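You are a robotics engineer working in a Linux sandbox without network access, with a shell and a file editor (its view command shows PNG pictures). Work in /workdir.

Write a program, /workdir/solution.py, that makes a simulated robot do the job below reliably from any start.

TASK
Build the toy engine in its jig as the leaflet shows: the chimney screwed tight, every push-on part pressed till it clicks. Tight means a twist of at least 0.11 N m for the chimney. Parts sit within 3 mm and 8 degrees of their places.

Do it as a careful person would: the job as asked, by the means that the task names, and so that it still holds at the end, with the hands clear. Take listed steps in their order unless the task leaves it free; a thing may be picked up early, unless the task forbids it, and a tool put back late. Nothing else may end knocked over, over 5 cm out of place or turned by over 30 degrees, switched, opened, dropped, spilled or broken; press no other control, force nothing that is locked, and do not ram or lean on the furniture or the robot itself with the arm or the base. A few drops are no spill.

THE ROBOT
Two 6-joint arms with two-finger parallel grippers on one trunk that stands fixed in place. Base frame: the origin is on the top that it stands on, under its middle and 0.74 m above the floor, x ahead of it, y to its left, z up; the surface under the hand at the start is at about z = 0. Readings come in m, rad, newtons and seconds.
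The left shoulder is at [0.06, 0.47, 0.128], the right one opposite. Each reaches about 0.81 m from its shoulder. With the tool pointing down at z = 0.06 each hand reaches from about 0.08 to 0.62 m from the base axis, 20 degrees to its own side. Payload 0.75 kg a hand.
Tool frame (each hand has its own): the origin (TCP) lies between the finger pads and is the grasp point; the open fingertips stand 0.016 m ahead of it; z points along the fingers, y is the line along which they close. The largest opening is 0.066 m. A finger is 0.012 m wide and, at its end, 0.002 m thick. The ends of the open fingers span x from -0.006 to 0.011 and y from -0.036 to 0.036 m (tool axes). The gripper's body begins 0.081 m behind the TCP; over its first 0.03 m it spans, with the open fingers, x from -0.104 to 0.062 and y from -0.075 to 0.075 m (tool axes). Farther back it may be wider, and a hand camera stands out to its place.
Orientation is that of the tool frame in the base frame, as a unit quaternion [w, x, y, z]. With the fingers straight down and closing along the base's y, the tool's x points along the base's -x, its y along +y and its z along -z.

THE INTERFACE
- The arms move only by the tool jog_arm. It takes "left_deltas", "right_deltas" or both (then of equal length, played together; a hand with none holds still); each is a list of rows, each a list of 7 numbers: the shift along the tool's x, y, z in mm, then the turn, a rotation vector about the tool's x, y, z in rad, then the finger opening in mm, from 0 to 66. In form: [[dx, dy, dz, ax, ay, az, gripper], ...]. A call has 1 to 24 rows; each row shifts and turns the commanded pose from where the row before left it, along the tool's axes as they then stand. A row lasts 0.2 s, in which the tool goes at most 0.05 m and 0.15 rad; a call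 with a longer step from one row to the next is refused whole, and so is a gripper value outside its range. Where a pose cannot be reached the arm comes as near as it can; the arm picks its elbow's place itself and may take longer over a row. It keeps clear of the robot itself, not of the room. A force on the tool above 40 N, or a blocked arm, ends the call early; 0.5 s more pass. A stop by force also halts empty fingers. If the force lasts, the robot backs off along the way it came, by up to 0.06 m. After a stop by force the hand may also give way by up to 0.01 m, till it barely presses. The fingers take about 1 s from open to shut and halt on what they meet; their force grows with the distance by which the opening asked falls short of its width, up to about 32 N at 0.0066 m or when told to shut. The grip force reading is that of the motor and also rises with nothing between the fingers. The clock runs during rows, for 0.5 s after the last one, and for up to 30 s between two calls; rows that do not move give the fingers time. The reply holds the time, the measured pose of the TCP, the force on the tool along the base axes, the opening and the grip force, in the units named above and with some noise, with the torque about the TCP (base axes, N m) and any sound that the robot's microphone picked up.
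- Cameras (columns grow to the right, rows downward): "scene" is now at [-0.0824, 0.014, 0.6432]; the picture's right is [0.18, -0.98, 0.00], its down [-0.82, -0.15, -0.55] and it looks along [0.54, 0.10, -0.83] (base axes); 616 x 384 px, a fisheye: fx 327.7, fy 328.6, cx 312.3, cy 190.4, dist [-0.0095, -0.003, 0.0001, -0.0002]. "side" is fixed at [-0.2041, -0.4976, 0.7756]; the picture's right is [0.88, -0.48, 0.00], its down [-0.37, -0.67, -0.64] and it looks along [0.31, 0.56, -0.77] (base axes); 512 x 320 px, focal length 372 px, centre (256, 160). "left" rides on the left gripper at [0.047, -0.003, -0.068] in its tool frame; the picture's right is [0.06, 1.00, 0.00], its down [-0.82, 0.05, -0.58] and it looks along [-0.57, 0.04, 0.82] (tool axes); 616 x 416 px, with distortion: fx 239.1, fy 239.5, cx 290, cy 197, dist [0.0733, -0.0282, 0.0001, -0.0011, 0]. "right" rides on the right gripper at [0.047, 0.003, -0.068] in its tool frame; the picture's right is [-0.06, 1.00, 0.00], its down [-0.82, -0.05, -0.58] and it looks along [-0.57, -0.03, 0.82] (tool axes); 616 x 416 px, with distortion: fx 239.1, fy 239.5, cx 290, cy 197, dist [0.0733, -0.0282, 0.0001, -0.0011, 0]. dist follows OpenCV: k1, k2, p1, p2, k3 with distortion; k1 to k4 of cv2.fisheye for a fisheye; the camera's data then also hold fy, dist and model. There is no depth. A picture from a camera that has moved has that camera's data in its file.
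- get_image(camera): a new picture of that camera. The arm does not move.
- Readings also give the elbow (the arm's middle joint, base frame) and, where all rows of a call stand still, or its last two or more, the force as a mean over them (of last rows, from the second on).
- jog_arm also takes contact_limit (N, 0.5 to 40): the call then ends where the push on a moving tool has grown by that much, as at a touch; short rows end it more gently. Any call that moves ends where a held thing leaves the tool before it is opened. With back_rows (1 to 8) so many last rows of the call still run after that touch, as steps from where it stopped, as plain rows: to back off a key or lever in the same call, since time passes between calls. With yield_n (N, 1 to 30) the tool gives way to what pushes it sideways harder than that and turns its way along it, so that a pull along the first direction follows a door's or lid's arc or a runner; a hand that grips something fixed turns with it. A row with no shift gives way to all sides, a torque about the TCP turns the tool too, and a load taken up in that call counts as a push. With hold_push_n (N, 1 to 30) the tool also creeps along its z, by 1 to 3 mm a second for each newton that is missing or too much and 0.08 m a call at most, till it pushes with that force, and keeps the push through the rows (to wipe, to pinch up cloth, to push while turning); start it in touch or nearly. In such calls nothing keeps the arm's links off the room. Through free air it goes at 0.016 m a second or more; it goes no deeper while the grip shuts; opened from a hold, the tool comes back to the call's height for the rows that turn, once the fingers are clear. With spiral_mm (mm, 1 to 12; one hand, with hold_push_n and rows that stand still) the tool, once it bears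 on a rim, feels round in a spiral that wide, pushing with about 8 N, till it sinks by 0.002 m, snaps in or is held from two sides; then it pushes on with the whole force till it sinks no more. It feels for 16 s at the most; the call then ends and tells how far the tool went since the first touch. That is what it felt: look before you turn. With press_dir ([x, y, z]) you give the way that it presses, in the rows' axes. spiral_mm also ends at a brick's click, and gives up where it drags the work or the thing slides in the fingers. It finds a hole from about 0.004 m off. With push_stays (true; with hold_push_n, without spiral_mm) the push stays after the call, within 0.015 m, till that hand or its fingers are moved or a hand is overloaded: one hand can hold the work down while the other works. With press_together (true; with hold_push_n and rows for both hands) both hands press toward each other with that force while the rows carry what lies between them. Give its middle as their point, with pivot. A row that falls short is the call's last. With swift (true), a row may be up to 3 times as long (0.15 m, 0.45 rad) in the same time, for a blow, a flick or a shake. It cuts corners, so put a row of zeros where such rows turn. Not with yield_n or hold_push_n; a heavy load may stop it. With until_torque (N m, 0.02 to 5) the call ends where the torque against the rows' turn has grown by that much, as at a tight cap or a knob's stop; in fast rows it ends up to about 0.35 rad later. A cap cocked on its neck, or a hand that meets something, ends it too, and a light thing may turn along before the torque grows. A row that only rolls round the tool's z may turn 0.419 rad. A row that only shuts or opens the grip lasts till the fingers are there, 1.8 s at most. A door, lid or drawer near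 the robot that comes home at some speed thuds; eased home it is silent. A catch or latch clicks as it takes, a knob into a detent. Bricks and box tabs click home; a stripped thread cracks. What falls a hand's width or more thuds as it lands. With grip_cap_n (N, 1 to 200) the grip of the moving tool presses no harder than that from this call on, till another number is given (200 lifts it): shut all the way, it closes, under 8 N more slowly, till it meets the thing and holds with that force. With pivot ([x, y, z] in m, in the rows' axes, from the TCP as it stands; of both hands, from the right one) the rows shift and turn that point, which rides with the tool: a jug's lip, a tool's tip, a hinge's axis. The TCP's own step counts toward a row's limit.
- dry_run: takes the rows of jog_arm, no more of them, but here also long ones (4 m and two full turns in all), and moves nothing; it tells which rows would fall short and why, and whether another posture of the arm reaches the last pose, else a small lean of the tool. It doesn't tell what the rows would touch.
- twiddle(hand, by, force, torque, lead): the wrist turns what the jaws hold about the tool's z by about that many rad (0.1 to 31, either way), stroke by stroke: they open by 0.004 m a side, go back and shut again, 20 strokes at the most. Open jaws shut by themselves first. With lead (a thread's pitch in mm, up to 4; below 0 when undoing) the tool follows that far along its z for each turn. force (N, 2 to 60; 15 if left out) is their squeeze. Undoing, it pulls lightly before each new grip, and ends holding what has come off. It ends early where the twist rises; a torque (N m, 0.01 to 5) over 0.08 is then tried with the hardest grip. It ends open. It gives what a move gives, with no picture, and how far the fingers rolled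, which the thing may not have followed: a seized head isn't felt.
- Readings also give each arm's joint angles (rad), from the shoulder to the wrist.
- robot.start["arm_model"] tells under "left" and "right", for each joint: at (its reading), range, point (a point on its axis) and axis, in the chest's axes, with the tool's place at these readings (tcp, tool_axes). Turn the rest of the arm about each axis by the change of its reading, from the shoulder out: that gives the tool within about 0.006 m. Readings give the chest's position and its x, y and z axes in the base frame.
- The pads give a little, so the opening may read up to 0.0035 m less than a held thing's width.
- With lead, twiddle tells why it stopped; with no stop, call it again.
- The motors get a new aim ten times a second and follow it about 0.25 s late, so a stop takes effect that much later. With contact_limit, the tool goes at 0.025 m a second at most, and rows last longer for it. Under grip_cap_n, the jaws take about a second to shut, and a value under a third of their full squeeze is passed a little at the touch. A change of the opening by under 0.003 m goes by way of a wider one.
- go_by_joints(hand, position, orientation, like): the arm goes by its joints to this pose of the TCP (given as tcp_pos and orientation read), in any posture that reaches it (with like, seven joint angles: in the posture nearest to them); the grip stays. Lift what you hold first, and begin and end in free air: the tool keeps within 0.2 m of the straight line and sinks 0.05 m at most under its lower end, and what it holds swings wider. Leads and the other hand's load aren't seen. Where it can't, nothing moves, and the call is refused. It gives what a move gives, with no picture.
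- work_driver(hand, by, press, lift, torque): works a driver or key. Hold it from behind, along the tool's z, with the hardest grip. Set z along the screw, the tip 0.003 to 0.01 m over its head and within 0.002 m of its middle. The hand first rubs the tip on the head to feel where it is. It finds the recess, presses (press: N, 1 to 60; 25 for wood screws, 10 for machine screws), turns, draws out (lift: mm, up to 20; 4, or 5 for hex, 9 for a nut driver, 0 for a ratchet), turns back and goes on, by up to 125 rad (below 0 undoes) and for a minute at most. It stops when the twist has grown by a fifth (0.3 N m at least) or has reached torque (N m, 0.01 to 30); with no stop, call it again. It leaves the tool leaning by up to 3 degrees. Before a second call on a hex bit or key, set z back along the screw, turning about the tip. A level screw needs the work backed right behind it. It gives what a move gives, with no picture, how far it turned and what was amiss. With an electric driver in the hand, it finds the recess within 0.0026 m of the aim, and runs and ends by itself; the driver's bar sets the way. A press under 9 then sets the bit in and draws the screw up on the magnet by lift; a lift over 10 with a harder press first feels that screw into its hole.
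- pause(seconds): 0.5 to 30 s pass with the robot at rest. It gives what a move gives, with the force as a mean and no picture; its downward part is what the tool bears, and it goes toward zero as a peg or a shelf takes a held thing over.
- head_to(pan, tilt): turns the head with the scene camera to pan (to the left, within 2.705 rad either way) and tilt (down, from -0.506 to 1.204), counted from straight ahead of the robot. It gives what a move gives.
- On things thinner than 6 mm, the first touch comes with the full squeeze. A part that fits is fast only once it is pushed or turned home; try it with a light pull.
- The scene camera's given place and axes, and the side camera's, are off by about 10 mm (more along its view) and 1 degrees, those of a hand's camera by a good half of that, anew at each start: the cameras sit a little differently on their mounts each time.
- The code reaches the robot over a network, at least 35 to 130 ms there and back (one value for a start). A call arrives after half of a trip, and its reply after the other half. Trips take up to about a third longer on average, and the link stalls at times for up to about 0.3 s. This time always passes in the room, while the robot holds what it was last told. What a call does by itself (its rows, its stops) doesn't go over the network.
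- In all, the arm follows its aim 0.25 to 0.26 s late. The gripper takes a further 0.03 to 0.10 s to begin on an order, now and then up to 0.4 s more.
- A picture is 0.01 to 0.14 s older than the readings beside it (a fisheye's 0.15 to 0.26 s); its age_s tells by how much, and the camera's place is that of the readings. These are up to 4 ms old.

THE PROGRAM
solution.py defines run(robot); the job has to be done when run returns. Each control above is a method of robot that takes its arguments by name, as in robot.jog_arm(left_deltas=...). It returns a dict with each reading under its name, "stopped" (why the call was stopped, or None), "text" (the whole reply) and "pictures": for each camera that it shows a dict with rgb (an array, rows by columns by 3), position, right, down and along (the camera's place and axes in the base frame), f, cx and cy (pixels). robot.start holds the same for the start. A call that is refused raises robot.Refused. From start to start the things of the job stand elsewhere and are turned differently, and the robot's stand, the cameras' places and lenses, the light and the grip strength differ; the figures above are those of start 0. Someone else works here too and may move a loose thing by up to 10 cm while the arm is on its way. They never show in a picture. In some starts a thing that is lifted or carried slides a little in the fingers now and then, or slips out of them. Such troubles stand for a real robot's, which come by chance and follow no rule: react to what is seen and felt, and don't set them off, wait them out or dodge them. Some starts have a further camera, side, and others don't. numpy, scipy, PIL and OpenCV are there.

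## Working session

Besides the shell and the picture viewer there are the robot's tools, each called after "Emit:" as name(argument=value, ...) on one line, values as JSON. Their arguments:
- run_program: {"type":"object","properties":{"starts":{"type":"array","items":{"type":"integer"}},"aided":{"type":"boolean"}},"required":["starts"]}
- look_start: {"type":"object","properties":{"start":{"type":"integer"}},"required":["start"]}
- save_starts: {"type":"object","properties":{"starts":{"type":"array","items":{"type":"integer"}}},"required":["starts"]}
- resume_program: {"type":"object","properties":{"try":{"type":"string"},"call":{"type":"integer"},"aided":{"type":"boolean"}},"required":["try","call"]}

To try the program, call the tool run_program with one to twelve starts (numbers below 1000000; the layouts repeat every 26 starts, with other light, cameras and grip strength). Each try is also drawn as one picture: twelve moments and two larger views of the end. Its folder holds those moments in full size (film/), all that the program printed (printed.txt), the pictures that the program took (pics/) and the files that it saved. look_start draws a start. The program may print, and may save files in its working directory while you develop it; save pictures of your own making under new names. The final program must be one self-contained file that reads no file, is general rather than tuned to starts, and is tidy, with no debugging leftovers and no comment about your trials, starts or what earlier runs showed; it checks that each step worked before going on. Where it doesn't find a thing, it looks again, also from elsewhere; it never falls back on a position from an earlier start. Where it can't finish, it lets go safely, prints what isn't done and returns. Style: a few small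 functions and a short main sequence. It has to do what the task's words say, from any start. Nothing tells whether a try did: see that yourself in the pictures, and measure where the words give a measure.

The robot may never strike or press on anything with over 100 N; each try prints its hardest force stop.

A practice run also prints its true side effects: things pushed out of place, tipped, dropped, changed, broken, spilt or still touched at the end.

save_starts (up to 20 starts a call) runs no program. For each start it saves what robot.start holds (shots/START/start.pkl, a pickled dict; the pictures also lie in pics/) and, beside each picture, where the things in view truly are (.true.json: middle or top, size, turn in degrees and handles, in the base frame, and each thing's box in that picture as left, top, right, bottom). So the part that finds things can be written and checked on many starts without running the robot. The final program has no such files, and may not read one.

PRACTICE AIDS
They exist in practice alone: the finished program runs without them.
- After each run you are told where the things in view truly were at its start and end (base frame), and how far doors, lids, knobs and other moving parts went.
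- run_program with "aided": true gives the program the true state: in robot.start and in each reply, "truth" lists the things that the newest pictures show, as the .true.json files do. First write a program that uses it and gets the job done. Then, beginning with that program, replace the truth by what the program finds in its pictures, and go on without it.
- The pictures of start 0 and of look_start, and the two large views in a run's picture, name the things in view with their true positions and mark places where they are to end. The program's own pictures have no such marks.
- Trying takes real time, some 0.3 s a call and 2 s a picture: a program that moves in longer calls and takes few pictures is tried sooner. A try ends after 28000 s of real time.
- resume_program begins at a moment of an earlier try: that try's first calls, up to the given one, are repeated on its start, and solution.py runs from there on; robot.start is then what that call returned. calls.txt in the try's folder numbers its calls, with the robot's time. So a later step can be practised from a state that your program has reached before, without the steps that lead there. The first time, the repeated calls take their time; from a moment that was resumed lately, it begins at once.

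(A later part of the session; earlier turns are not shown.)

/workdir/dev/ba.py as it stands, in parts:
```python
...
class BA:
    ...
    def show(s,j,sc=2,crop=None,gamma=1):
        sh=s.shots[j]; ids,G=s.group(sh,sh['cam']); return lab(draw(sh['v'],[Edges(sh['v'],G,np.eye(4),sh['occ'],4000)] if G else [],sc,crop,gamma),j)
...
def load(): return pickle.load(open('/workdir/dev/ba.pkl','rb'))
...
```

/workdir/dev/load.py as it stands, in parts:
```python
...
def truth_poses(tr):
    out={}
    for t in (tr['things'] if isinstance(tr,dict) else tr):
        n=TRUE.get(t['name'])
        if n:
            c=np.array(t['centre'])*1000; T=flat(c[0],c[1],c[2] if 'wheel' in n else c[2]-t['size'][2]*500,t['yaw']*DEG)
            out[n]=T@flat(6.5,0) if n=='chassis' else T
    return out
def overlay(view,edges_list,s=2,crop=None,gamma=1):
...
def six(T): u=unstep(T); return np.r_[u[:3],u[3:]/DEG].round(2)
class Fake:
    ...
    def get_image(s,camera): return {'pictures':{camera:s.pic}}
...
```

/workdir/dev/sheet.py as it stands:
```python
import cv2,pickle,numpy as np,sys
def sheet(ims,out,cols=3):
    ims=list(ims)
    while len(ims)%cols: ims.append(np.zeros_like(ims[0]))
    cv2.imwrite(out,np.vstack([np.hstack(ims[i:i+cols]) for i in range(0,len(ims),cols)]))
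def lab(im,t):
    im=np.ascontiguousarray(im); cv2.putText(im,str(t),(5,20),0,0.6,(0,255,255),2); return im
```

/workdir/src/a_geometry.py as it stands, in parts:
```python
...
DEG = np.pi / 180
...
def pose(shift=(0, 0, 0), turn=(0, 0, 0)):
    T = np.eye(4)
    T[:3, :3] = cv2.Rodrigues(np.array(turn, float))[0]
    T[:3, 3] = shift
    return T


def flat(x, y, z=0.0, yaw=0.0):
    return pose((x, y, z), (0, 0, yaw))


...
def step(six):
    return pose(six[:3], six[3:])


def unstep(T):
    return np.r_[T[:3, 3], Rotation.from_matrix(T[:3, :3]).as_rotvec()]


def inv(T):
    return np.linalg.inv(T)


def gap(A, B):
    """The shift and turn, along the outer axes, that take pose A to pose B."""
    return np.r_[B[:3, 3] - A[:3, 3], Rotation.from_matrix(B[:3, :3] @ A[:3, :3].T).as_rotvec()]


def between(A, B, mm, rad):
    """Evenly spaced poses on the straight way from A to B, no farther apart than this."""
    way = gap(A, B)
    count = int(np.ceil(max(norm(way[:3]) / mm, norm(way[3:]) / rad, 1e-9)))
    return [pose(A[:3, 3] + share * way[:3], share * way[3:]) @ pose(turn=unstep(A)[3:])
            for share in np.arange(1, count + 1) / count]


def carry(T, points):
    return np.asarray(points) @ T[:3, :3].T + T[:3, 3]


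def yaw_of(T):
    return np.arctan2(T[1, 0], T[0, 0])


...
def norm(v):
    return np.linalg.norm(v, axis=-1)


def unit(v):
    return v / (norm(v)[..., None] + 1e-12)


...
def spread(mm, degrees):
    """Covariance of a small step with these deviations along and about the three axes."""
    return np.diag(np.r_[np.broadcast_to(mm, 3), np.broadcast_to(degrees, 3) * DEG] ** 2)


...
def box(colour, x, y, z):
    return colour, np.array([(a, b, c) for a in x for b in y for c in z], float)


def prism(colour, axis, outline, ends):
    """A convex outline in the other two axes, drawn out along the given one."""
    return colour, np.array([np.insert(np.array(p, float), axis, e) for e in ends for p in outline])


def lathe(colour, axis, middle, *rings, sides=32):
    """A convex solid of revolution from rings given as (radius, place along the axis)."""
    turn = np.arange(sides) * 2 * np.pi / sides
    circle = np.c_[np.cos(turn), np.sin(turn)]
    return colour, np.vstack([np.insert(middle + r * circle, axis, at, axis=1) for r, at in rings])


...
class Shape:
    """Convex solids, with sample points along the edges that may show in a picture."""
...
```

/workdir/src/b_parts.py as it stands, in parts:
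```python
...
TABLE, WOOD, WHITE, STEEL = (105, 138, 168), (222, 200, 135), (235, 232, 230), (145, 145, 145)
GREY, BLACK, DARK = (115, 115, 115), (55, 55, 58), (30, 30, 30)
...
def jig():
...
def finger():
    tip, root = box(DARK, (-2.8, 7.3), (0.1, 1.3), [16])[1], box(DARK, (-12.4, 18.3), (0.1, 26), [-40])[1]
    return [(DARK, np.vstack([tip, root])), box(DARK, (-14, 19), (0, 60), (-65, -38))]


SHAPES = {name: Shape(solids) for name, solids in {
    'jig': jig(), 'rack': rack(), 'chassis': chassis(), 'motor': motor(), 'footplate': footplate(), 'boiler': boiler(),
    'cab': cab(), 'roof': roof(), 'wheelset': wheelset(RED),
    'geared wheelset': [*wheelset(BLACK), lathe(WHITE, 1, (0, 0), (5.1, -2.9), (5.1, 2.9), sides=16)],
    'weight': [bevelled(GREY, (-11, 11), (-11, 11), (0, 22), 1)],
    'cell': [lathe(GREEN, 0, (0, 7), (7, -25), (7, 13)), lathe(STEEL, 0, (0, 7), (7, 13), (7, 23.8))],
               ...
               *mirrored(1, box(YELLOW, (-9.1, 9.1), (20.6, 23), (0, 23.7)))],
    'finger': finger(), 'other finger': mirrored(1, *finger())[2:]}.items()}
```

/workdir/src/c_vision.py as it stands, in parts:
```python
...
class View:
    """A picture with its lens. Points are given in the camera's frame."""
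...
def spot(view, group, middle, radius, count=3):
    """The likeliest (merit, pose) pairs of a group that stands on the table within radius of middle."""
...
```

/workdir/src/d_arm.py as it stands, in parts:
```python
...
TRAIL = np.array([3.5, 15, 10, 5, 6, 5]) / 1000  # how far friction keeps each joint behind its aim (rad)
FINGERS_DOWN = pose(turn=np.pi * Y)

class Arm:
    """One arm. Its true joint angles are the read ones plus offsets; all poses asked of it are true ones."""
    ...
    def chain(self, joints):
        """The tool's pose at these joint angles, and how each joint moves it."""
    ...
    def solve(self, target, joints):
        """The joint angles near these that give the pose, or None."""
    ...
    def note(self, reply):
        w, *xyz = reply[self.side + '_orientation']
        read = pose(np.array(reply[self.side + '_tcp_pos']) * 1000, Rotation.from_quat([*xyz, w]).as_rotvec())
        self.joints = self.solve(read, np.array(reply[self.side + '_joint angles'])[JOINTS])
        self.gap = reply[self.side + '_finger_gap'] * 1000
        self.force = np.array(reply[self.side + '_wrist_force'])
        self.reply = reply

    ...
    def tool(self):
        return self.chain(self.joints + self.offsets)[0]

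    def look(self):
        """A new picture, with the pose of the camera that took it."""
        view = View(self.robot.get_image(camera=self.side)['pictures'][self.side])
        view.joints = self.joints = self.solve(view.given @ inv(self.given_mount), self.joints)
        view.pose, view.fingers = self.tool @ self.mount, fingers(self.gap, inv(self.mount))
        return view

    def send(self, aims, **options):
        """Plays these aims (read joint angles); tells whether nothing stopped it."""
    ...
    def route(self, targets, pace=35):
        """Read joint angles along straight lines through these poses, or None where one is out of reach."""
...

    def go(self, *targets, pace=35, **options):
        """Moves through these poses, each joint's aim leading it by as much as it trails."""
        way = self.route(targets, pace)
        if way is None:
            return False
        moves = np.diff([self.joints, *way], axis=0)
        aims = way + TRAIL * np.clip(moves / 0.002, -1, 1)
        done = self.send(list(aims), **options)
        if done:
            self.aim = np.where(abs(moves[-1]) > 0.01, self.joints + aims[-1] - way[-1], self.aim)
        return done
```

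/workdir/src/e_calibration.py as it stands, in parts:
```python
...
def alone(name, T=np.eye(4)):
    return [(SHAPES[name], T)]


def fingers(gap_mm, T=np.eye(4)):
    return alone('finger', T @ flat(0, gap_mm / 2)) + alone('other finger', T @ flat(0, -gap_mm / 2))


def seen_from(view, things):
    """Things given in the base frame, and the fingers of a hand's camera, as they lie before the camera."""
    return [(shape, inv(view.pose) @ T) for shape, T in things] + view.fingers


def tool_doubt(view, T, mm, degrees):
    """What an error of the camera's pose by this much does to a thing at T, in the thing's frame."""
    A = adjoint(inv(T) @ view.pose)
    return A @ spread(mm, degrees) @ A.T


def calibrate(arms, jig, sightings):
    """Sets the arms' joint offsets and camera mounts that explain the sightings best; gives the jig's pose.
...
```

View /workdir/pics/t.png

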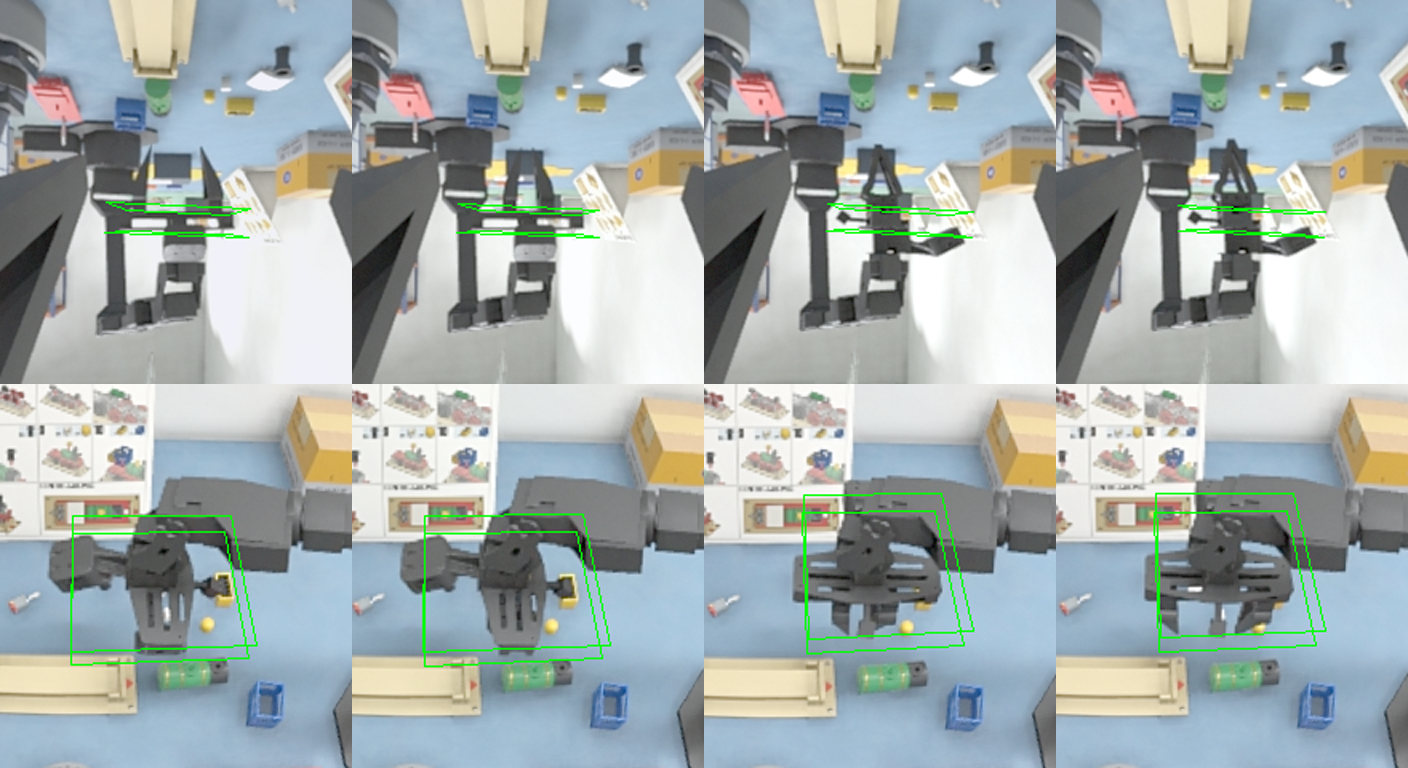

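```bash
cd /workdir && cat > dev/stiff.py <<'E'
exec(open('/workdir/dev/load.py').read())
d=pickle.load(open('/workdir/shots/3/start.pkl','rb')); L=pickle.load(open('/workdir/runs/008_start3/fr.pkl','rb'))
for h in('left','right'):
    a=Arm(Fake(d),h);E=[];TQ=[]
    for e in L:
        if e['h']!=h: continue
        a.note(e['r']); C=pose(e['p']*1000);C[:3,:3]=e['R']; J=a.chain(a.joints)[1]
        E.append(a.solve(C,a.joints)-a.joints); TQ.append(J.T@np.r_[a.force/1000,e['r'][h+'_torque']])
    E=np.array(E);TQ=np.array(TQ)
    for j in range(6):
        k,b=np.polyfit(TQ[:,j],E[:,j],1); k2=np.polyfit(E[:,j],TQ[:,j],1)[0]
        print(h,j+1,'K %.1f..%.1f'%(k2,1/k),'off %.1f mrad'%(b*1000),'corr %.2f'%np.corrcoef(E[:,j],TQ[:,j])[0,1],'tq range',np.percentile(TQ[:,j],[3,97]))
print(L[5]['r']['text'])
E
python dev/stiff.py
```

```text
left 1 K -20.2..-1173.4 off -1.2 mrad corr -0.13 tq range [-0.39  0.58]
left 2 K -21.6..-311.9 off -0.4 mrad corr -0.26 tq range [-1.05  1.13]
left 3 K -170.2..-293.5 off -1.3 mrad corr -0.76 tq range [-2.26  2.1 ]
left 4 K -13.3..-253.7 off 7.9 mrad corr -0.23 tq range [-0.19  0.23]
left 5 K 80.0..380.6 off 1.3 mrad corr 0.46 tq range [-1.54  1.27]
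left 6 K -2.3..-22.5 off -4.8 mrad corr -0.32 tq range [-0.04  0.04]
right 1 K -7.9..-3466.3 off -1.9 mrad corr -0.05 tq range [-0.44  0.56]
right 2 K -5.0..-1589.0 off -9.3 mrad corr -0.06 tq range [-1.02  1.61]
right 3 K -197.7..-336.7 off -9.8 mrad corr -0.77 tq range [-2.74  3.02]
right 4 K -9.5..-327.7 off 14.8 mrad corr -0.17 tq range [-0.18  0.24]
right 5 K 88.0..538.2 off 2.5 mrad corr 0.40 tq range [-2.02  1.91]
right 6 K -2.0..-29.2 off -4.5 mrad corr -0.26 tq range [-0.05  0.04]
clock: 9.7
left_tcp_pos: [0.1692, 0.0197, 0.0837]
left_orientation: [0.005, 0.706, 0.708, 0.001]
left_wrist_force: [-0.3, 1.3, 2.1]
left_torque: [0.09, 0.05, 0.03]
left_finger_gap: 0.0663
left_gripper_force: 0.1
left_joint angles: [1.335, 0.421, 0.0, 1.47, -0.007, 1.244, -0.23]
left_elbow: [0.0988, 0.3004, 0.3774]
right_tcp_pos: [0.4218, -0.3639, 0.2409]
right_orientation: [-0.008, -0.001, 1.0, -0.004]
right_wrist_force: [1.2, 0.9, 0.3]
right_torque: [0.01, 0.0, 0.0]
right_finger_gap: 0.0658
right_gripper_force: 0.0
right_joint angles: [0.286, 0.072, 0.0, 1.44, -0.002, 1.648, 0.284]
right_elbow: [0.1416, -0.4473, 0.4219]
left joints allow a turn about the tool's z of: [2.793, -3.142]
chest position: [0.0001, 0.0, 0.128]
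chest axes: [[1.0, 0.0, 0.0], [0.0, 1.0, 0.0], [0.0, 0.0, 1.0]]
head pan, tilt: [0.129, 1.201]
```

```bash
cd /workdir && cat > dev/stiff.py <<'E'
exec(open('/workdir/dev/load.py').read())
d=pickle.load(open('/workdir/shots/3/start.pkl','rb')); L=pickle.load(open('/workdir/runs/008_start3/fr.pkl','rb'))
for h in('left','right'):
    a=Arm(Fake(d),h);E=[];W=[]
    for e in L:
        if e['h']!=h: continue
        a.note(e['r']); C=pose(e['p']*1000);C[:3,:3]=e['R']; J=a.chain(a.joints)[1]/np.r_[1000,1000,1000,1,1,1][:,None]
        E.append(a.solve(C,a.joints)-a.joints); W.append(np.r_[a.force,e['r'][h+'_torque']])
    E=np.array(E);W=np.array(W);E-=E.mean(0);W-=W.mean(0)
    M=np.linalg.lstsq(E,W,rcond=None)[0].T
    print(h,'\n',M.round(1),'\nres',(W-E@M.T).std(0))
    print('6D inverse\n',inv(J.T).round(2)); print('3D pinv\n',np.linalg.pinv(J[:3].T).round(2))
E
python dev/stiff.py | head -24
```

```text
left 
 [[  19.2  -60.8   81.     6.7    0.9  -32.4]
 [ 141.4  331.9 -426.5  158.9 -113.6  197.3]
 [-133.   119.3  180.5   42.   -16.5   20.6]
 [ -10.2   -0.9    1.8   -6.9  -28.1   -6.8]
 [  -5.     1.1    0.   -14.1   -8.2   -3.6]
 [  -0.5    0.5    0.8   -2.7   -0.4   -2.9]] 
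res [0.68 1.7  0.66 0.11 0.05 0.02]
6D inverse
 [[-2.11  0.72 -1.18 -0.02  0.44 -2.1 ]
 [-0.49 -3.14  5.13 -0.01 -1.99 -0.46]
 [-0.   -1.12 -1.7   0.01  2.82 -0.03]
 [ 0.1   0.63 -1.02 -0.23  1.37  0.16]
 [-0.42  0.14 -0.24  1.03  0.31 -0.76]
 [-0.    0.01 -0.01  0.01  0.01  0.99]]
3D pinv
 [[-1.81  0.3  -0.48 -0.74 -0.49  0.  ]
 [-0.42 -1.25  2.06 -0.16  2.12 -0.  ]
 [ 0.   -2.05 -0.19 -0.    0.8  -0.  ]]
right 
 [[ -64.4  -38.1  197.9   12.8  146.9   25.8]
 [-409.3 -188.4  925.8   63.5  658.7   70.3]
 [-142.9  145.6  280.6   36.4  129.2   27.5]
 [  19.9   -5.1  -16.8   -6.8    1.4  -10.5]
```

```bash
cd /workdir && python - <<'E'
s=open('src/d_arm.py').read()
a=s.index("    def go(self")
s=s[:a]+'''    def go(self, *targets, pace=35):
        """Moves through these poses, each joint's aim leading it by as much as it trails."""
        way = self.route(targets, pace)
        if way is None:
            return False
        moves = np.diff([self.joints, *way], axis=0)
        sense = np.clip(np.where(abs(moves) > 0.0015, moves, way - self.joints) / 0.0015, -1, 1)
        lead = sense * np.clip(sense * (self.aim - self.joints), TRAIL, 2 * TRAIL if pace < 10 else TRAIL)
        done = self.send(list(way + lead))
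        if done and pace >= 10:
            self.aim = np.where(abs(moves[-1]) > 0.01, self.joints + lead[-1], self.aim)
        return done

    def ease(self, target, within=(0.5, 0.5, 1), tries=4):
        """Creeps to a pose nearby till it is within so many mm; tells whether it got there."""
        for _ in range(tries):
            if (abs(gap(self.tool, target)) < np.r_[within, [0.4 * DEG] * 3]).all():
                return True
            self.go(target, pace=4)
        return (abs(gap(self.tool, target)[:3]) < 3 * np.array(within)).all()

    def grip(self, opening):
        self.opening = opening
        self.send([self.aim] * 3)

    def push(self, force, rows=4):
        """Bears down with this force (N) and none sideways, by aiming the soft joints beyond where they are."""
        torque = self.chain(self.joints + self.offsets)[1][2] * -force / 1000
        aim = self.joints + torque / STIFFNESS + TRAIL * np.clip(torque, -1, 1)
        return self.send(list(np.linspace(self.aim, aim, rows + 1)[1:]))
'''
s=s.replace("FINGERS_DOWN =","STIFFNESS = np.array([80, 80, 80, 10, 10, 10])  # N m / rad\nFINGERS_DOWN =")
open('src/d_arm.py','w').write(s)
s=open('src/b_parts.py').read()
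s=s.replace("""    'finger': finger(),""","""    'leaflet': [prism(WHITE, 0, [(-96.5, 0), (37.5, 265), (96.5, 0)], (-210, 210))],
    'post': [lathe(GREY, 2, (0, 0), (54, 0), (54, 50), sides=16), lathe(GREY, 2, (0, 0), (30, 50), (30, 600), sides=16)],
    'finger': finger(),""")
s+='''

# How each part goes on: its seat (x, z) in the chassis, where the tool holds it (x, z), its width there,
# and how high over its seat it may first touch.
Part = namedtuple('Part', 'name seat hold width entry')
DECK = 29.6
PARTS = [Part('chassis', (0, 0), (0, 20), 40, 10),
         Part('geared wheelset', (-40, 8), (0, 6), 57, 31),
         Part('wheelset', (4, 8), (0, 6), 57, 31),
         Part('wheelset', (48, 8), (0, 6), 57, 31),
         Part('motor', (-56.5, 8.3), (-9, 19), 19.5, 10),
         Part('weight', (65.7, 2.4), (0, 27.5), 22, 11),
         Part('cell', (2.8, 10.8), (0, 18.5), 14, 13),
         Part('footplate', (0, DECK - 16.6), (26, 25), 58, 12),
         Part('boiler', (27.1, DECK), (0, 31), 36, 53),
         Part('chimney', (55.8, DECK + 41.8), (0, 24), 20, 11),
         Part('dome', (19.9, DECK + 41.8), (0, 18.5), 19, 8),
         Part('headlamp', (78.3, DECK), (2, 20), 14, 7),
         Part('bunker', (-72.6, DECK), (0, 23), 46, 7),
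         Part('cab', (-38.9, DECK), (0, 30), 50, 7),
         Part('roof', (-38.9, DECK + 37.5), (0, 19), 55, 7)]
BED = 21.4
'''
open('src/b_parts.py','w').write(s)
s=open('src/a_geometry.py').read()
s="from collections import namedtuple\n\n"+s
s+='''

def clearance(points, things):
    """How far the nearest of these points lies outside all (shape, pose) things, up to 30 mm."""
    least = 30.0
    for shape, T in things:
        local = carry(inv(T), points)
        local = local[((local > shape.corners.min(0) - least) & (local < shape.corners.max(0) + least)).all(1)]
        for _, planes, _, _ in shape.solids if len(local) else ():
            least = min(least, (local @ planes[:, :3].T + planes[:, 3]).max(1).min())
    return least
'''
open('src/a_geometry.py','w').write(s)
E
cat > src/f_cell.py <<'E'


# ---------------------------------------------------------------- the work place

def raised(T, height):
    return flat(0, 0, height) @ T


def placed(group, T):
    return [(shape, T @ inside) for shape, inside in group]


def seat_of(part):
    return flat(part.seat[0], 0, part.seat[1])


BODY = np.vstack([Shape([solid], 14).points for solid in (
    box(DARK, (-24, 24), (-75, 75), (-111, -81)), box(DARK, (-125, -20), (-22, 22), (-150, -95)),
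    box(DARK, (20, 62), (-14, 14), (-90, -60)), box(DARK, (-40, 40), (-40, 40), (-230, -111)))])
FINGER = Shape(finger()[:1], 4).points


def hand_points(opening):
    return np.vstack([BODY, FINGER + (0, opening / 2, 0), FINGER * (1, -1, 1) - (0, opening / 2, 0)])


class Cell:
    """The robot, and what it knows of the things round it."""

    def __init__(self, robot):
        self.robot, self.arms = robot, [Arm(robot, 'left'), Arm(robot, 'right')]
        self.jig = self.engine = None
        self.fixtures, self.loose, self.built = alone('post'), {}, []

    def others(self, part=None):
        """All things that stand about but this part."""
        loose = [(SHAPES[other.name], T) for other, T in self.loose.items() if other != part]
        return self.fixtures + loose + (placed(self.built, self.engine) if self.built else [])

    def travel(self, arm, target, load=()):
        """Goes up, across and down to a pose, by the lowest way that is clear of everything."""
        points = np.vstack([hand_points(max(arm.opening, arm.gap)), *[carry(T, shape.points[::7]) for shape, T in load]])
        start, ways = arm.tool, []
        for height in (0, 100, 130, 160, 190, 230):
            first, last = (raised(T, max(height - T[2, 3], 0)) for T in (start, target))
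            middle = between(first, last, 1e9, 1e9)[0] @ step(unstep(inv(last) @ first) / 2)
            for x, y in (middle[:2, 3], (self.jig[0, 3], first[1, 3]), (self.jig[0, 3], last[1, 3])):
                corner = flat(x - middle[0, 3], y - middle[1, 3]) @ middle
                across = between(first, corner, 12, 0.1) + between(corner, last, 12, 0.1)
                room = clearance(np.vstack([carry(T, points) for T in across]), self.others())
                ways.append((height / 40 + norm(corner[:3, 3] - middle[:3, 3]) / 100 - min(room, 12), [first, corner, last, target]))
        for _, way in sorted(ways, key=lambda pair: pair[0]):
            if arm.route(way) is not None:
                return arm.go(*way)
        return False

    def park(self, arm):
        side = np.sign(arm.pivots[0, 1])
        return flat(230, 430 * side, 260, -90 * DEG * side) @ FINGERS_DOWN


def viewpoint(arm, point, distance, yaw=0, pitch=0, roll=0):
    """A tool pose from which the hand's camera sees a point between the fingers (angles in degrees)."""
    side = np.sign(arm.pivots[0, 1])
    T = flat(0, 0, 0, (yaw - 90) * side * DEG) @ pose(turn=-pitch * DEG * Y) @ pose(turn=-roll * side * DEG * X) @ FINGERS_DOWN
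    T[:3, 3] = point - T[:3, :3] @ (arm.mount[:3, 3] + distance * unit(np.array([-0.42, 0, 0.9])))
    return T


def learn_arm(cell, arm, first_guess, sightings):
    """Looks at the jig from many sides to learn where the hand and its camera truly are."""
    good = 0
    for angles in ((270, 0, 0, 0), (250, 30, 8, 0), (250, -30, 8, 0), (280, 0, 25, 0), (220, 0, -18, 0),
                   (220, 0, 0, 18), (220, 0, 0, -14), (170, 0, 0, 0)):
        if not arm.go(viewpoint(arm, cell.jig[:3, 3], *angles)):
            continue
        view = arm.look()
        guess, doubt = cell.jig, tool_doubt(view, cell.jig, 4, 2 if good < 3 else 1)
        if not good:
            for _, found in spot(view, alone('jig'), cell.jig[:3, 3], 70, 1):
                guess = found @ flat(0, 0, 0, np.pi * (found[:2, 0] @ guess[:2, 0] < 0))
            doubt = spread((8, 8, 12), (3, 3, 4))
        fit = Fit(view, alone('jig'), inv(view.pose) @ guess, doubt, view.fingers)
        if fit.quality > 0.6:
            good += 1
            sightings.append((arm, view.joints, fit.pose, 2 * fit.doubt + tool_doubt(view, cell.jig, 0.7, 0.15)))
            if good > 4:
                fit = Fit(view, fingers(66), inv(arm.mount), tool_doubt(view, arm.tool, 2, 0.3))
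                sightings += [(arm, None, fit.pose, 9 * fit.doubt + spread(0.3, 0.3))] * bool(fit.quality > 0.5)
            cell.jig = calibrate(cell.arms, first_guess, sightings)
    return good > 4
E
cat > src/g_work.py <<'E'


# ---------------------------------------------------------------- picking and placing

def grasp_for(cell, arm, part):
    """The tool's pose in the part's frame."""
    yaw = 0 if cell.engine[1, 0] * arm.pivots[0, 1] < 0 else np.pi
    return flat(part.hold[0], 0, part.hold[1], yaw) @ FINGERS_DOWN @ flat(-2.3, 0)


def pick(cell, arm, part):
    """Picks the part up; gives its pose in the tool's frame, or None."""
    group, where = alone(part.name), cell.loose.pop(part)
    grasp = grasp_for(cell, arm, part)
    top = group[0][0].corners[:, 2].max() if part.name != 'footplate' else 22
    arm.opening = min(66, part.width + 12)
    cell.travel(arm, raised(where @ grasp, 70))
    for doubt, height in ((spread((6, 6, 1.5), (0.5, 0.5, 6)), top - part.hold[1] + 16 + 8), (spread((2, 2, 1), (0.4, 0.4, 2)), 0)):
        view = arm.look()
        fit = Fit(view, group, inv(view.pose) @ where, doubt, seen_from(view, cell.others()))
        if fit.quality < 0.35:
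            return None
        where = view.pose @ fit.pose
        where = flat(*where[:3, 3], yaw_of(where))
        arm.go(raised(where @ grasp, height + 2), pace=12)
        arm.ease(raised(where @ grasp, height), (1, 1, 1))
    held = inv(arm.tool) @ where
    arm.grip(0)
    view = arm.look()
    fit = Fit(view, group, inv(view.pose) @ where, spread((1, 1.5, 0.7), (0.5, 0.5, 1.5)), seen_from(view, cell.others()))
    say('gripped', arm.gap, six(inv(grasp) @ inv(held)), six(inv(grasp) @ inv(arm.mount @ fit.pose)))
    return arm.mount @ fit.pose


def sight(cell, arm, part, held, loose=1.0):
    """One picture of the held part and the engine; gives the part's pose in the tool's frame."""
    view, group = arm.look(), alone(part.name)
    fit = Fit(view, group, inv(arm.mount) @ held, spread((loose, 0.3, 0.5 * loose), (0.3, loose, 0.3)),
              seen_from(view, cell.others()), wide=loose > 0.5)
    base = cell.built or alone('jig', flat(0, 0, -BED))
    others = seen_from(view, cell.fixtures if cell.built else []) + placed(group, fit.pose)
    seen = Fit(view, base, inv(view.pose) @ cell.engine, tool_doubt(view, cell.engine, 1.5 * loose, 0.25), others, wide=loose > 0.5)
    say('sight', part.name, 'held %.2f' % fit.quality, six(inv(held) @ arm.mount @ fit.pose), 'engine %.2f' % seen.quality, six(inv(cell.engine) @ view.pose @ seen.pose))
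    cell.engine = view.pose @ seen.pose
    return arm.mount @ fit.pose


def line_up(cell, arm, part, held):
    cell.travel(arm, raised(cell.engine @ seat_of(part), part.entry + 15) @ inv(held), alone(part.name, held))
    for round_ in range(4):
        held = sight(cell, arm, part, held, 1.0 if round_ == 0 else 0.4)
        target = cell.engine @ raised(seat_of(part), part.entry + 3) @ inv(held)
        say(' miss', six(inv(target) @ arm.tool))
        if round_ and norm(gap(arm.tool, target)[:2]) < 0.7:
            break
        arm.ease(target)
    return held
E
cat > dev/hooks.py <<'E'
# dev-only: logging, overlays, checkpoints
LOG=open('log.txt','a'); CALLS=[0]; PICS=[]
def say(*a): print('[%d]'%CALLS[0],*[np.round(x,2) if isinstance(x,(float,np.floating)) else x for x in a],file=LOG,flush=True)
class Counting:
    def __init__(s,r): s.r=r; s.start=r.start; s.Refused=r.Refused; s.last=None
    def __getattr__(s,n):
        def call(**k):
            CALLS[0]+=1; r=getattr(s.r,n)(**k); s.last=r
            extra=[l for l in r.get('text','').split('\n') if l.split(':')[0] not in r and l.strip()] if n!='get_image' else []
            if extra or r.get('stopped'): say('  >>',n,r.get('stopped'),extra)
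            return r
        return call
_View=View.__init__; _Fit=Fit.__init__
def _vinit(s,p): _View(s,p); s.call=CALLS[0]; s.picture=p; s.fits=[]; PICS.append(s)
def _finit(s,view,group,*a,**k): _Fit(s,view,group,*a,**k); view.fits.append((s,group))
View.__init__=_vinit; Fit.__init__=_finit
NAME={id(v):k for k,v in SHAPES.items()}
def pack(g): return [(NAME.get(id(s),'?'),T) for s,T in g]
def unpack(g): return [(SHAPES[n],T) for n,T in g]
def dump():
    out=[dict(call=v.call,pic=v.picture,pose=v.pose,fingers=pack(v.fingers),fits=[dict(group=pack(g),pose=f.pose,quality=f.quality,pixels=getattr(getattr(f,'edges',0),'pixels',None),hits=getattr(f,'hits',None)) for f,g in v.fits]) for v in PICS]
    pickle.dump(out,open('views.pkl','wb'))
def checkpoint(cell,tag,**extra):
    st={k:(pack(v) if k in('fixtures','built') else {tuple(p):T for p,T in v.items()} if k=='loose' else v) for k,v in vars(cell).items() if k not in('robot','arms')}
    st['arms']=[{k:v for k,v in vars(a).items() if k not in('robot','reply')} for a in cell.arms]
    pickle.dump((CALLS[0],st,extra),open('ck_%d.pkl'%CALLS[0],'wb')); say('CHECKPOINT',tag)
def restore(robot,path):
    CALLS[0],st,extra=pickle.load(open('/workdir/runs/'+path,'rb')); cell=Cell.__new__(Cell); cell.robot=robot; cell.arms=[]
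    for d in st.pop('arms'): a=Arm.__new__(Arm); vars(a).update(d); a.robot=robot; cell.arms.append(a)
    by={(p.name,round(p.seat[0]/20)):p for p in PARTS}
    for k,v in st.items(): setattr(cell,k,unpack(v) if k in('fixtures','built') else {by[p[0],round(p[1][0]/20)]:T for p,T in v.items()} if k=='loose' else v)
    return cell,extra
E
cat > dev/show.py <<'E'
# usage: show.py run call[,call..] [scale] [x0,x1,y0,y1] [cols]  -> pics/t.png
exec(open('/workdir/dev/load.py').read())
V=pickle.load(open(glob.glob('/workdir/runs/%s*/views.pkl'%sys.argv[1])[0],'rb'))
if len(sys.argv)<3:
    for v in V: print(v['call'],[(f['group'][0][0],round(float(f['quality']),2)) for f in v['fits']])
    sys.exit()
s=float(sys.argv[3]) if len(sys.argv)>3 else 2; crop=[int(x) for x in sys.argv[4].split(',')] if len(sys.argv)>4 else [130,470,20,300]; ims=[]
for c in sys.argv[2].split(','):
    raw=c.endswith('r'); v=[v for v in V if v['call']==int(c.rstrip('r'))][-1]; im=overlay(View(v['pic']),[],s,None,.75).copy()
    for f in v['fits']*(not raw):
        if f['pixels'] is not None:
            for p,h in zip(f['pixels'],f['hits']):
                q=((p+.5)*s-.5).round().astype(int); cv2.rectangle(im,tuple(q),tuple(q+(s>1.9)),(0,255,0) if h>.3 else (255,0,255),-1)
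    x0,x1,y0,y1=(np.array(crop)*s).astype(int); t=np.zeros((y1-y0,x1-x0,3),np.uint8); im=im[y0:y1,x0:x1]; t[:im.shape[0],:im.shape[1]]=im
    ims.append(lab(t,c+' '+' '.join('%.2f'%f['quality'] for f in v['fits'][-3:])))
sheet(ims,'/workdir/pics/t.png',int(sys.argv[5]) if len(sys.argv)>5 else min(2,len(ims)))
E
cat > solution.py <<'E'
exec(open('/workdir/dev/load.py').read()); exec(open('/workdir/dev/hooks.py').read())
def run(robot):
    robot=Counting(robot)
    try: main(robot)
    finally: dump()
def main(robot):
    cell=Cell(robot)
    for a in cell.arms: a.go(flat(230,a.tool[1,3],290)@FINGERS_DOWN,cell.park(a))
    robot.head_to(pan=0,tilt=1.2); r=robot.get_image(camera='scene'); View(r['pictures']['scene']); T=truth_poses(r['truth'])
    cell.jig=first=flat(165,20,0,-90*DEG); S=[]
    for a in cell.arms[::-1]:
        say(learn_arm(cell,a,first,S),six(cell.jig),a.offsets/DEG,six(inv(a.given_mount)@a.mount))
        if a.side=='right': a.go(raised(a.tool,100),cell.park(a))
    cell.engine=raised(cell.jig,BED); cell.fixtures+=alone('jig',cell.jig)+alone('rack',flat(140,260,0,-90*DEG))+alone('leaflet',T['leaflet'])
    for p in PARTS: cell.loose[p]=T[p.name] if 'wheel' not in p.name else flat(140,{-40:260,4:312,48:208}[p.seat[0]],26,-90*DEG)
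    checkpoint(cell,'calibrated')
    a=cell.arms[0]; p=PARTS[0]
    held=pick(cell,a,p); held=line_up(cell,a,p,held); checkpoint(cell,'lined',held=held)
    a.go(cell.engine@raised(seat_of(p),-1)@inv(held),pace=2); say('down',six(inv(cell.engine@seat_of(p))@a.tool@held),a.force)
    for F in (5,10,15,20):
        a.push(F); say('push',F,six(inv(cell.engine@seat_of(p))@a.tool@held),a.force,a.reply['left_torque'])
    a.send([a.joints]*2); a.grip(54); sight(cell,a,p,held); a.go(raised(a.tool,60)); cell.built+=alone('chassis'); checkpoint(cell,'chassis')
    v=a.look(); Fit(v,cell.built,inv(v.pose)@cell.engine,spread(1,.5),seen_from(v,cell.fixtures))
E
```

```text
(no output)
```

Emit:
run_program(starts=[5], aided=true)

```text
start 5: the program crashed; ended at 56 s after 37 calls; force stops 0; side effects: none; picture: runs/012_start5/film.png
truly, at the start (base frame, m): engine chassis middle [-0.003, 0.283, 0.012], turned -92.0 degrees; geared wheelset middle [0.14, 0.26, 0.026], turned -90.0 degrees; plain wheelset middle [0.14, 0.312, 0.026], turned -90.0 degrees; plain wheelset middle [0.14, 0.208, 0.026], turned -90.0 degrees; engine motor middle [0.292, 0.061, 0.008], turned -56.0 degrees; ballast weight middle [0.195, 0.203, 0.011], turned -89.0 degrees; green boiler middle [0.169, -0.166, 0.025], turned -87.0 degrees; green cell middle [0.274, 0.255, 0.007], turned -100.0 degrees; red footplate middle [-0.001, -0.239, 0.035], turned -95.0 degrees; chimney middle [0.323, -0.055, 0.015], turned -75.0 degrees; yellow dome middle [0.249, -0.199, 0.009], turned -52.0 degrees; headlamp middle [0.267, -0.143, 0.009], turned -83.0 degrees; blue cab middle [0.116, -0.259, 0.022], turned -102.0 degrees; cab roof middle [0.329, -0.128, 0.007], turned -107.0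 degrees; coal bunker middle [0.304, -0.23, 0.012], turned -92.0 degrees; engine leaflet middle [0.497, 0.085, 0.133], turned -89.0 degrees
truly, at the end (base frame, m): engine chassis middle [-0.003, 0.283, 0.012], turned -92.0 degrees; geared wheelset middle [0.14, 0.26, 0.026], turned -90.0 degrees; plain wheelset middle [0.14, 0.312, 0.026], turned -90.0 degrees; plain wheelset middle [0.14, 0.208, 0.026], turned -90.0 degrees; engine motor middle [0.292, 0.061, 0.008], turned -56.0 degrees; ballast weight middle [0.195, 0.203, 0.011], turned -89.0 degrees; green boiler middle [0.169, -0.166, 0.025], turned -87.0 degrees; green cell middle [0.274, 0.255, 0.007], turned -100.0 degrees; red footplate middle [-0.001, -0.239, 0.035], turned -95.0 degrees; chimney middle [0.323, -0.055, 0.015], turned -75.0 degrees; yellow dome middle [0.249, -0.199, 0.009], turned -52.0 degrees; headlamp middle [0.267, -0.143, 0.009], turned -83.0 degrees; blue cab middle [0.116, -0.259, 0.022], turned -102.0 degrees; cab roof middle [0.329, -0.128, 0.007], turned -107.0 degrees; coal bunker middle [0.304, -0.23, 0.012], turned -92.0 degrees; engine leaflet middle [0.497, 0.085, 0.133], turned -89.0 degrees
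Traceback (most recent call last):
  File "solution.py", line 4, in run
    try: main(robot)
         ~~~~^^^^^^^
  File "solution.py", line 14, in main
    cell.engine=raised(cell.jig,BED); cell.fixtures+=alone('jig',cell.jig)+alone('rack',flat(140,260,0,-90*DEG))+alone('leaflet',T['leaflet'])
                                                                                                                                 ~^^^^^^^^^^^
KeyError: 'leaflet'
```

```bash
cd /workdir; ls; ls src dev runs; wc -l src/*.py dev/*.py; cat solution.py; cat runs/012_start5/log.txt | tail -40
```

```text
dev
pics
runs
shots
solution.py
src
start0
dev:
__pycache__
ba.pkl
ba.py
ba1.py
ba2.py
ba3.py
ba4.py
base0.py
cal1.py
det1.py
det2.py
fing.pkl
fing.py
fr1.py
fr2.py
hooks.py
kin.py
kin2.py
lib.py
load.py
maps.py
models_p.py
plot.py
sheet.py
show.py
stiff.py
t1.py
t2.py

runs:
002_start1
004_start0
005_start0
006_start0
007_start1
007_start2
007_start3
008_start3
009_start3
010_start12
010_start15
010_start4
010_start8
011_start5
012_start5

src:
a_geometry.py
b_parts.py
c_vision.py
d_arm.py
e_calibration.py
f_cell.py
g_work.py
  167 src/a_geometry.py
  128 src/b_parts.py
  245 src/c_vision.py
  120 src/d_arm.py
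   53 src/e_calibration.py
   91 src/f_cell.py
   57 src/g_work.py
   79 dev/ba.py
   18 dev/ba1.py
    8 dev/ba2.py
   11 dev/ba3.py
    7 dev/ba4.py
   44 dev/base0.py
   31 dev/cal1.py
   14 dev/det1.py
   18 dev/det2.py
   71 dev/fing.py
    9 dev/fr1.py
   29 dev/fr2.py
   32 dev/hooks.py
   18 dev/kin.py
   23 dev/kin2.py
   26 dev/lib.py
   35 dev/load.py
   23 dev/maps.py
   87 dev/models_p.py
   20 dev/plot.py
    7 dev/sheet.py
   16 dev/show.py
   12 dev/stiff.py
   13 dev/t1.py
    5 dev/t2.py
 1517 total
exec(open('/workdir/dev/load.py').read()); exec(open('/workdir/dev/hooks.py').read())
def run(robot):
    robot=Counting(robot)
    try: main(robot)
    finally: dump()
def main(robot):
    cell=Cell(robot)
    for a in cell.arms: a.go(flat(230,a.tool[1,3],290)@FINGERS_DOWN,cell.park(a))
    robot.head_to(pan=0,tilt=1.2); r=robot.get_image(camera='scene'); View(r['pictures']['scene']); T=truth_poses(r['truth'])
    cell.jig=first=flat(165,20,0,-90*DEG); S=[]
    for a in cell.arms[::-1]:
        say(learn_arm(cell,a,first,S),six(cell.jig),a.offsets/DEG,six(inv(a.given_mount)@a.mount))
        if a.side=='right': a.go(raised(a.tool,100),cell.park(a))
    cell.engine=raised(cell.jig,BED); cell.fixtures+=alone('jig',cell.jig)+alone('rack',flat(140,260,0,-90*DEG))+alone('leaflet',T['leaflet'])
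    for p in PARTS: cell.loose[p]=T[p.name] if 'wheel' not in p.name else flat(140,{-40:260,4:312,48:208}[p.seat[0]],26,-90*DEG)
    checkpoint(cell,'calibrated')
    a=cell.arms[0]; p=PARTS[0]
    held=pick(cell,a,p); held=line_up(cell,a,p,held); checkpoint(cell,'lined',held=held)
    a.go(cell.engine@raised(seat_of(p),-1)@inv(held),pace=2); say('down',six(inv(cell.engine@seat_of(p))@a.tool@held),a.force)
    for F in (5,10,15,20):
        a.push(F); say('push',F,six(inv(cell.engine@seat_of(p))@a.tool@held),a.force,a.reply['left_torque'])
    a.send([a.joints]*2); a.grip(54); sight(cell,a,p,held); a.go(raised(a.tool,60)); cell.built+=alone('chassis'); checkpoint(cell,'chassis')
    v=a.look(); Fit(v,cell.built,inv(v.pose)@cell.engine,spread(1,.5),seen_from(v,cell.fixtures))
[20] True [159.84  21.68   0.37  -0.03  -0.02 -89.71] [-0.06  0.   -0.06  0.31  1.45  2.12] [-0.16  4.02  9.09  0.01  0.   -0.26]
[37] True [170.94  18.01   0.22  -0.06  -0.03 -90.8 ] [ 0.43 -0.3   0.1  -0.23 -2.05 -0.89] [-5.48  2.33 -6.91  0.41  0.27  0.39]
```

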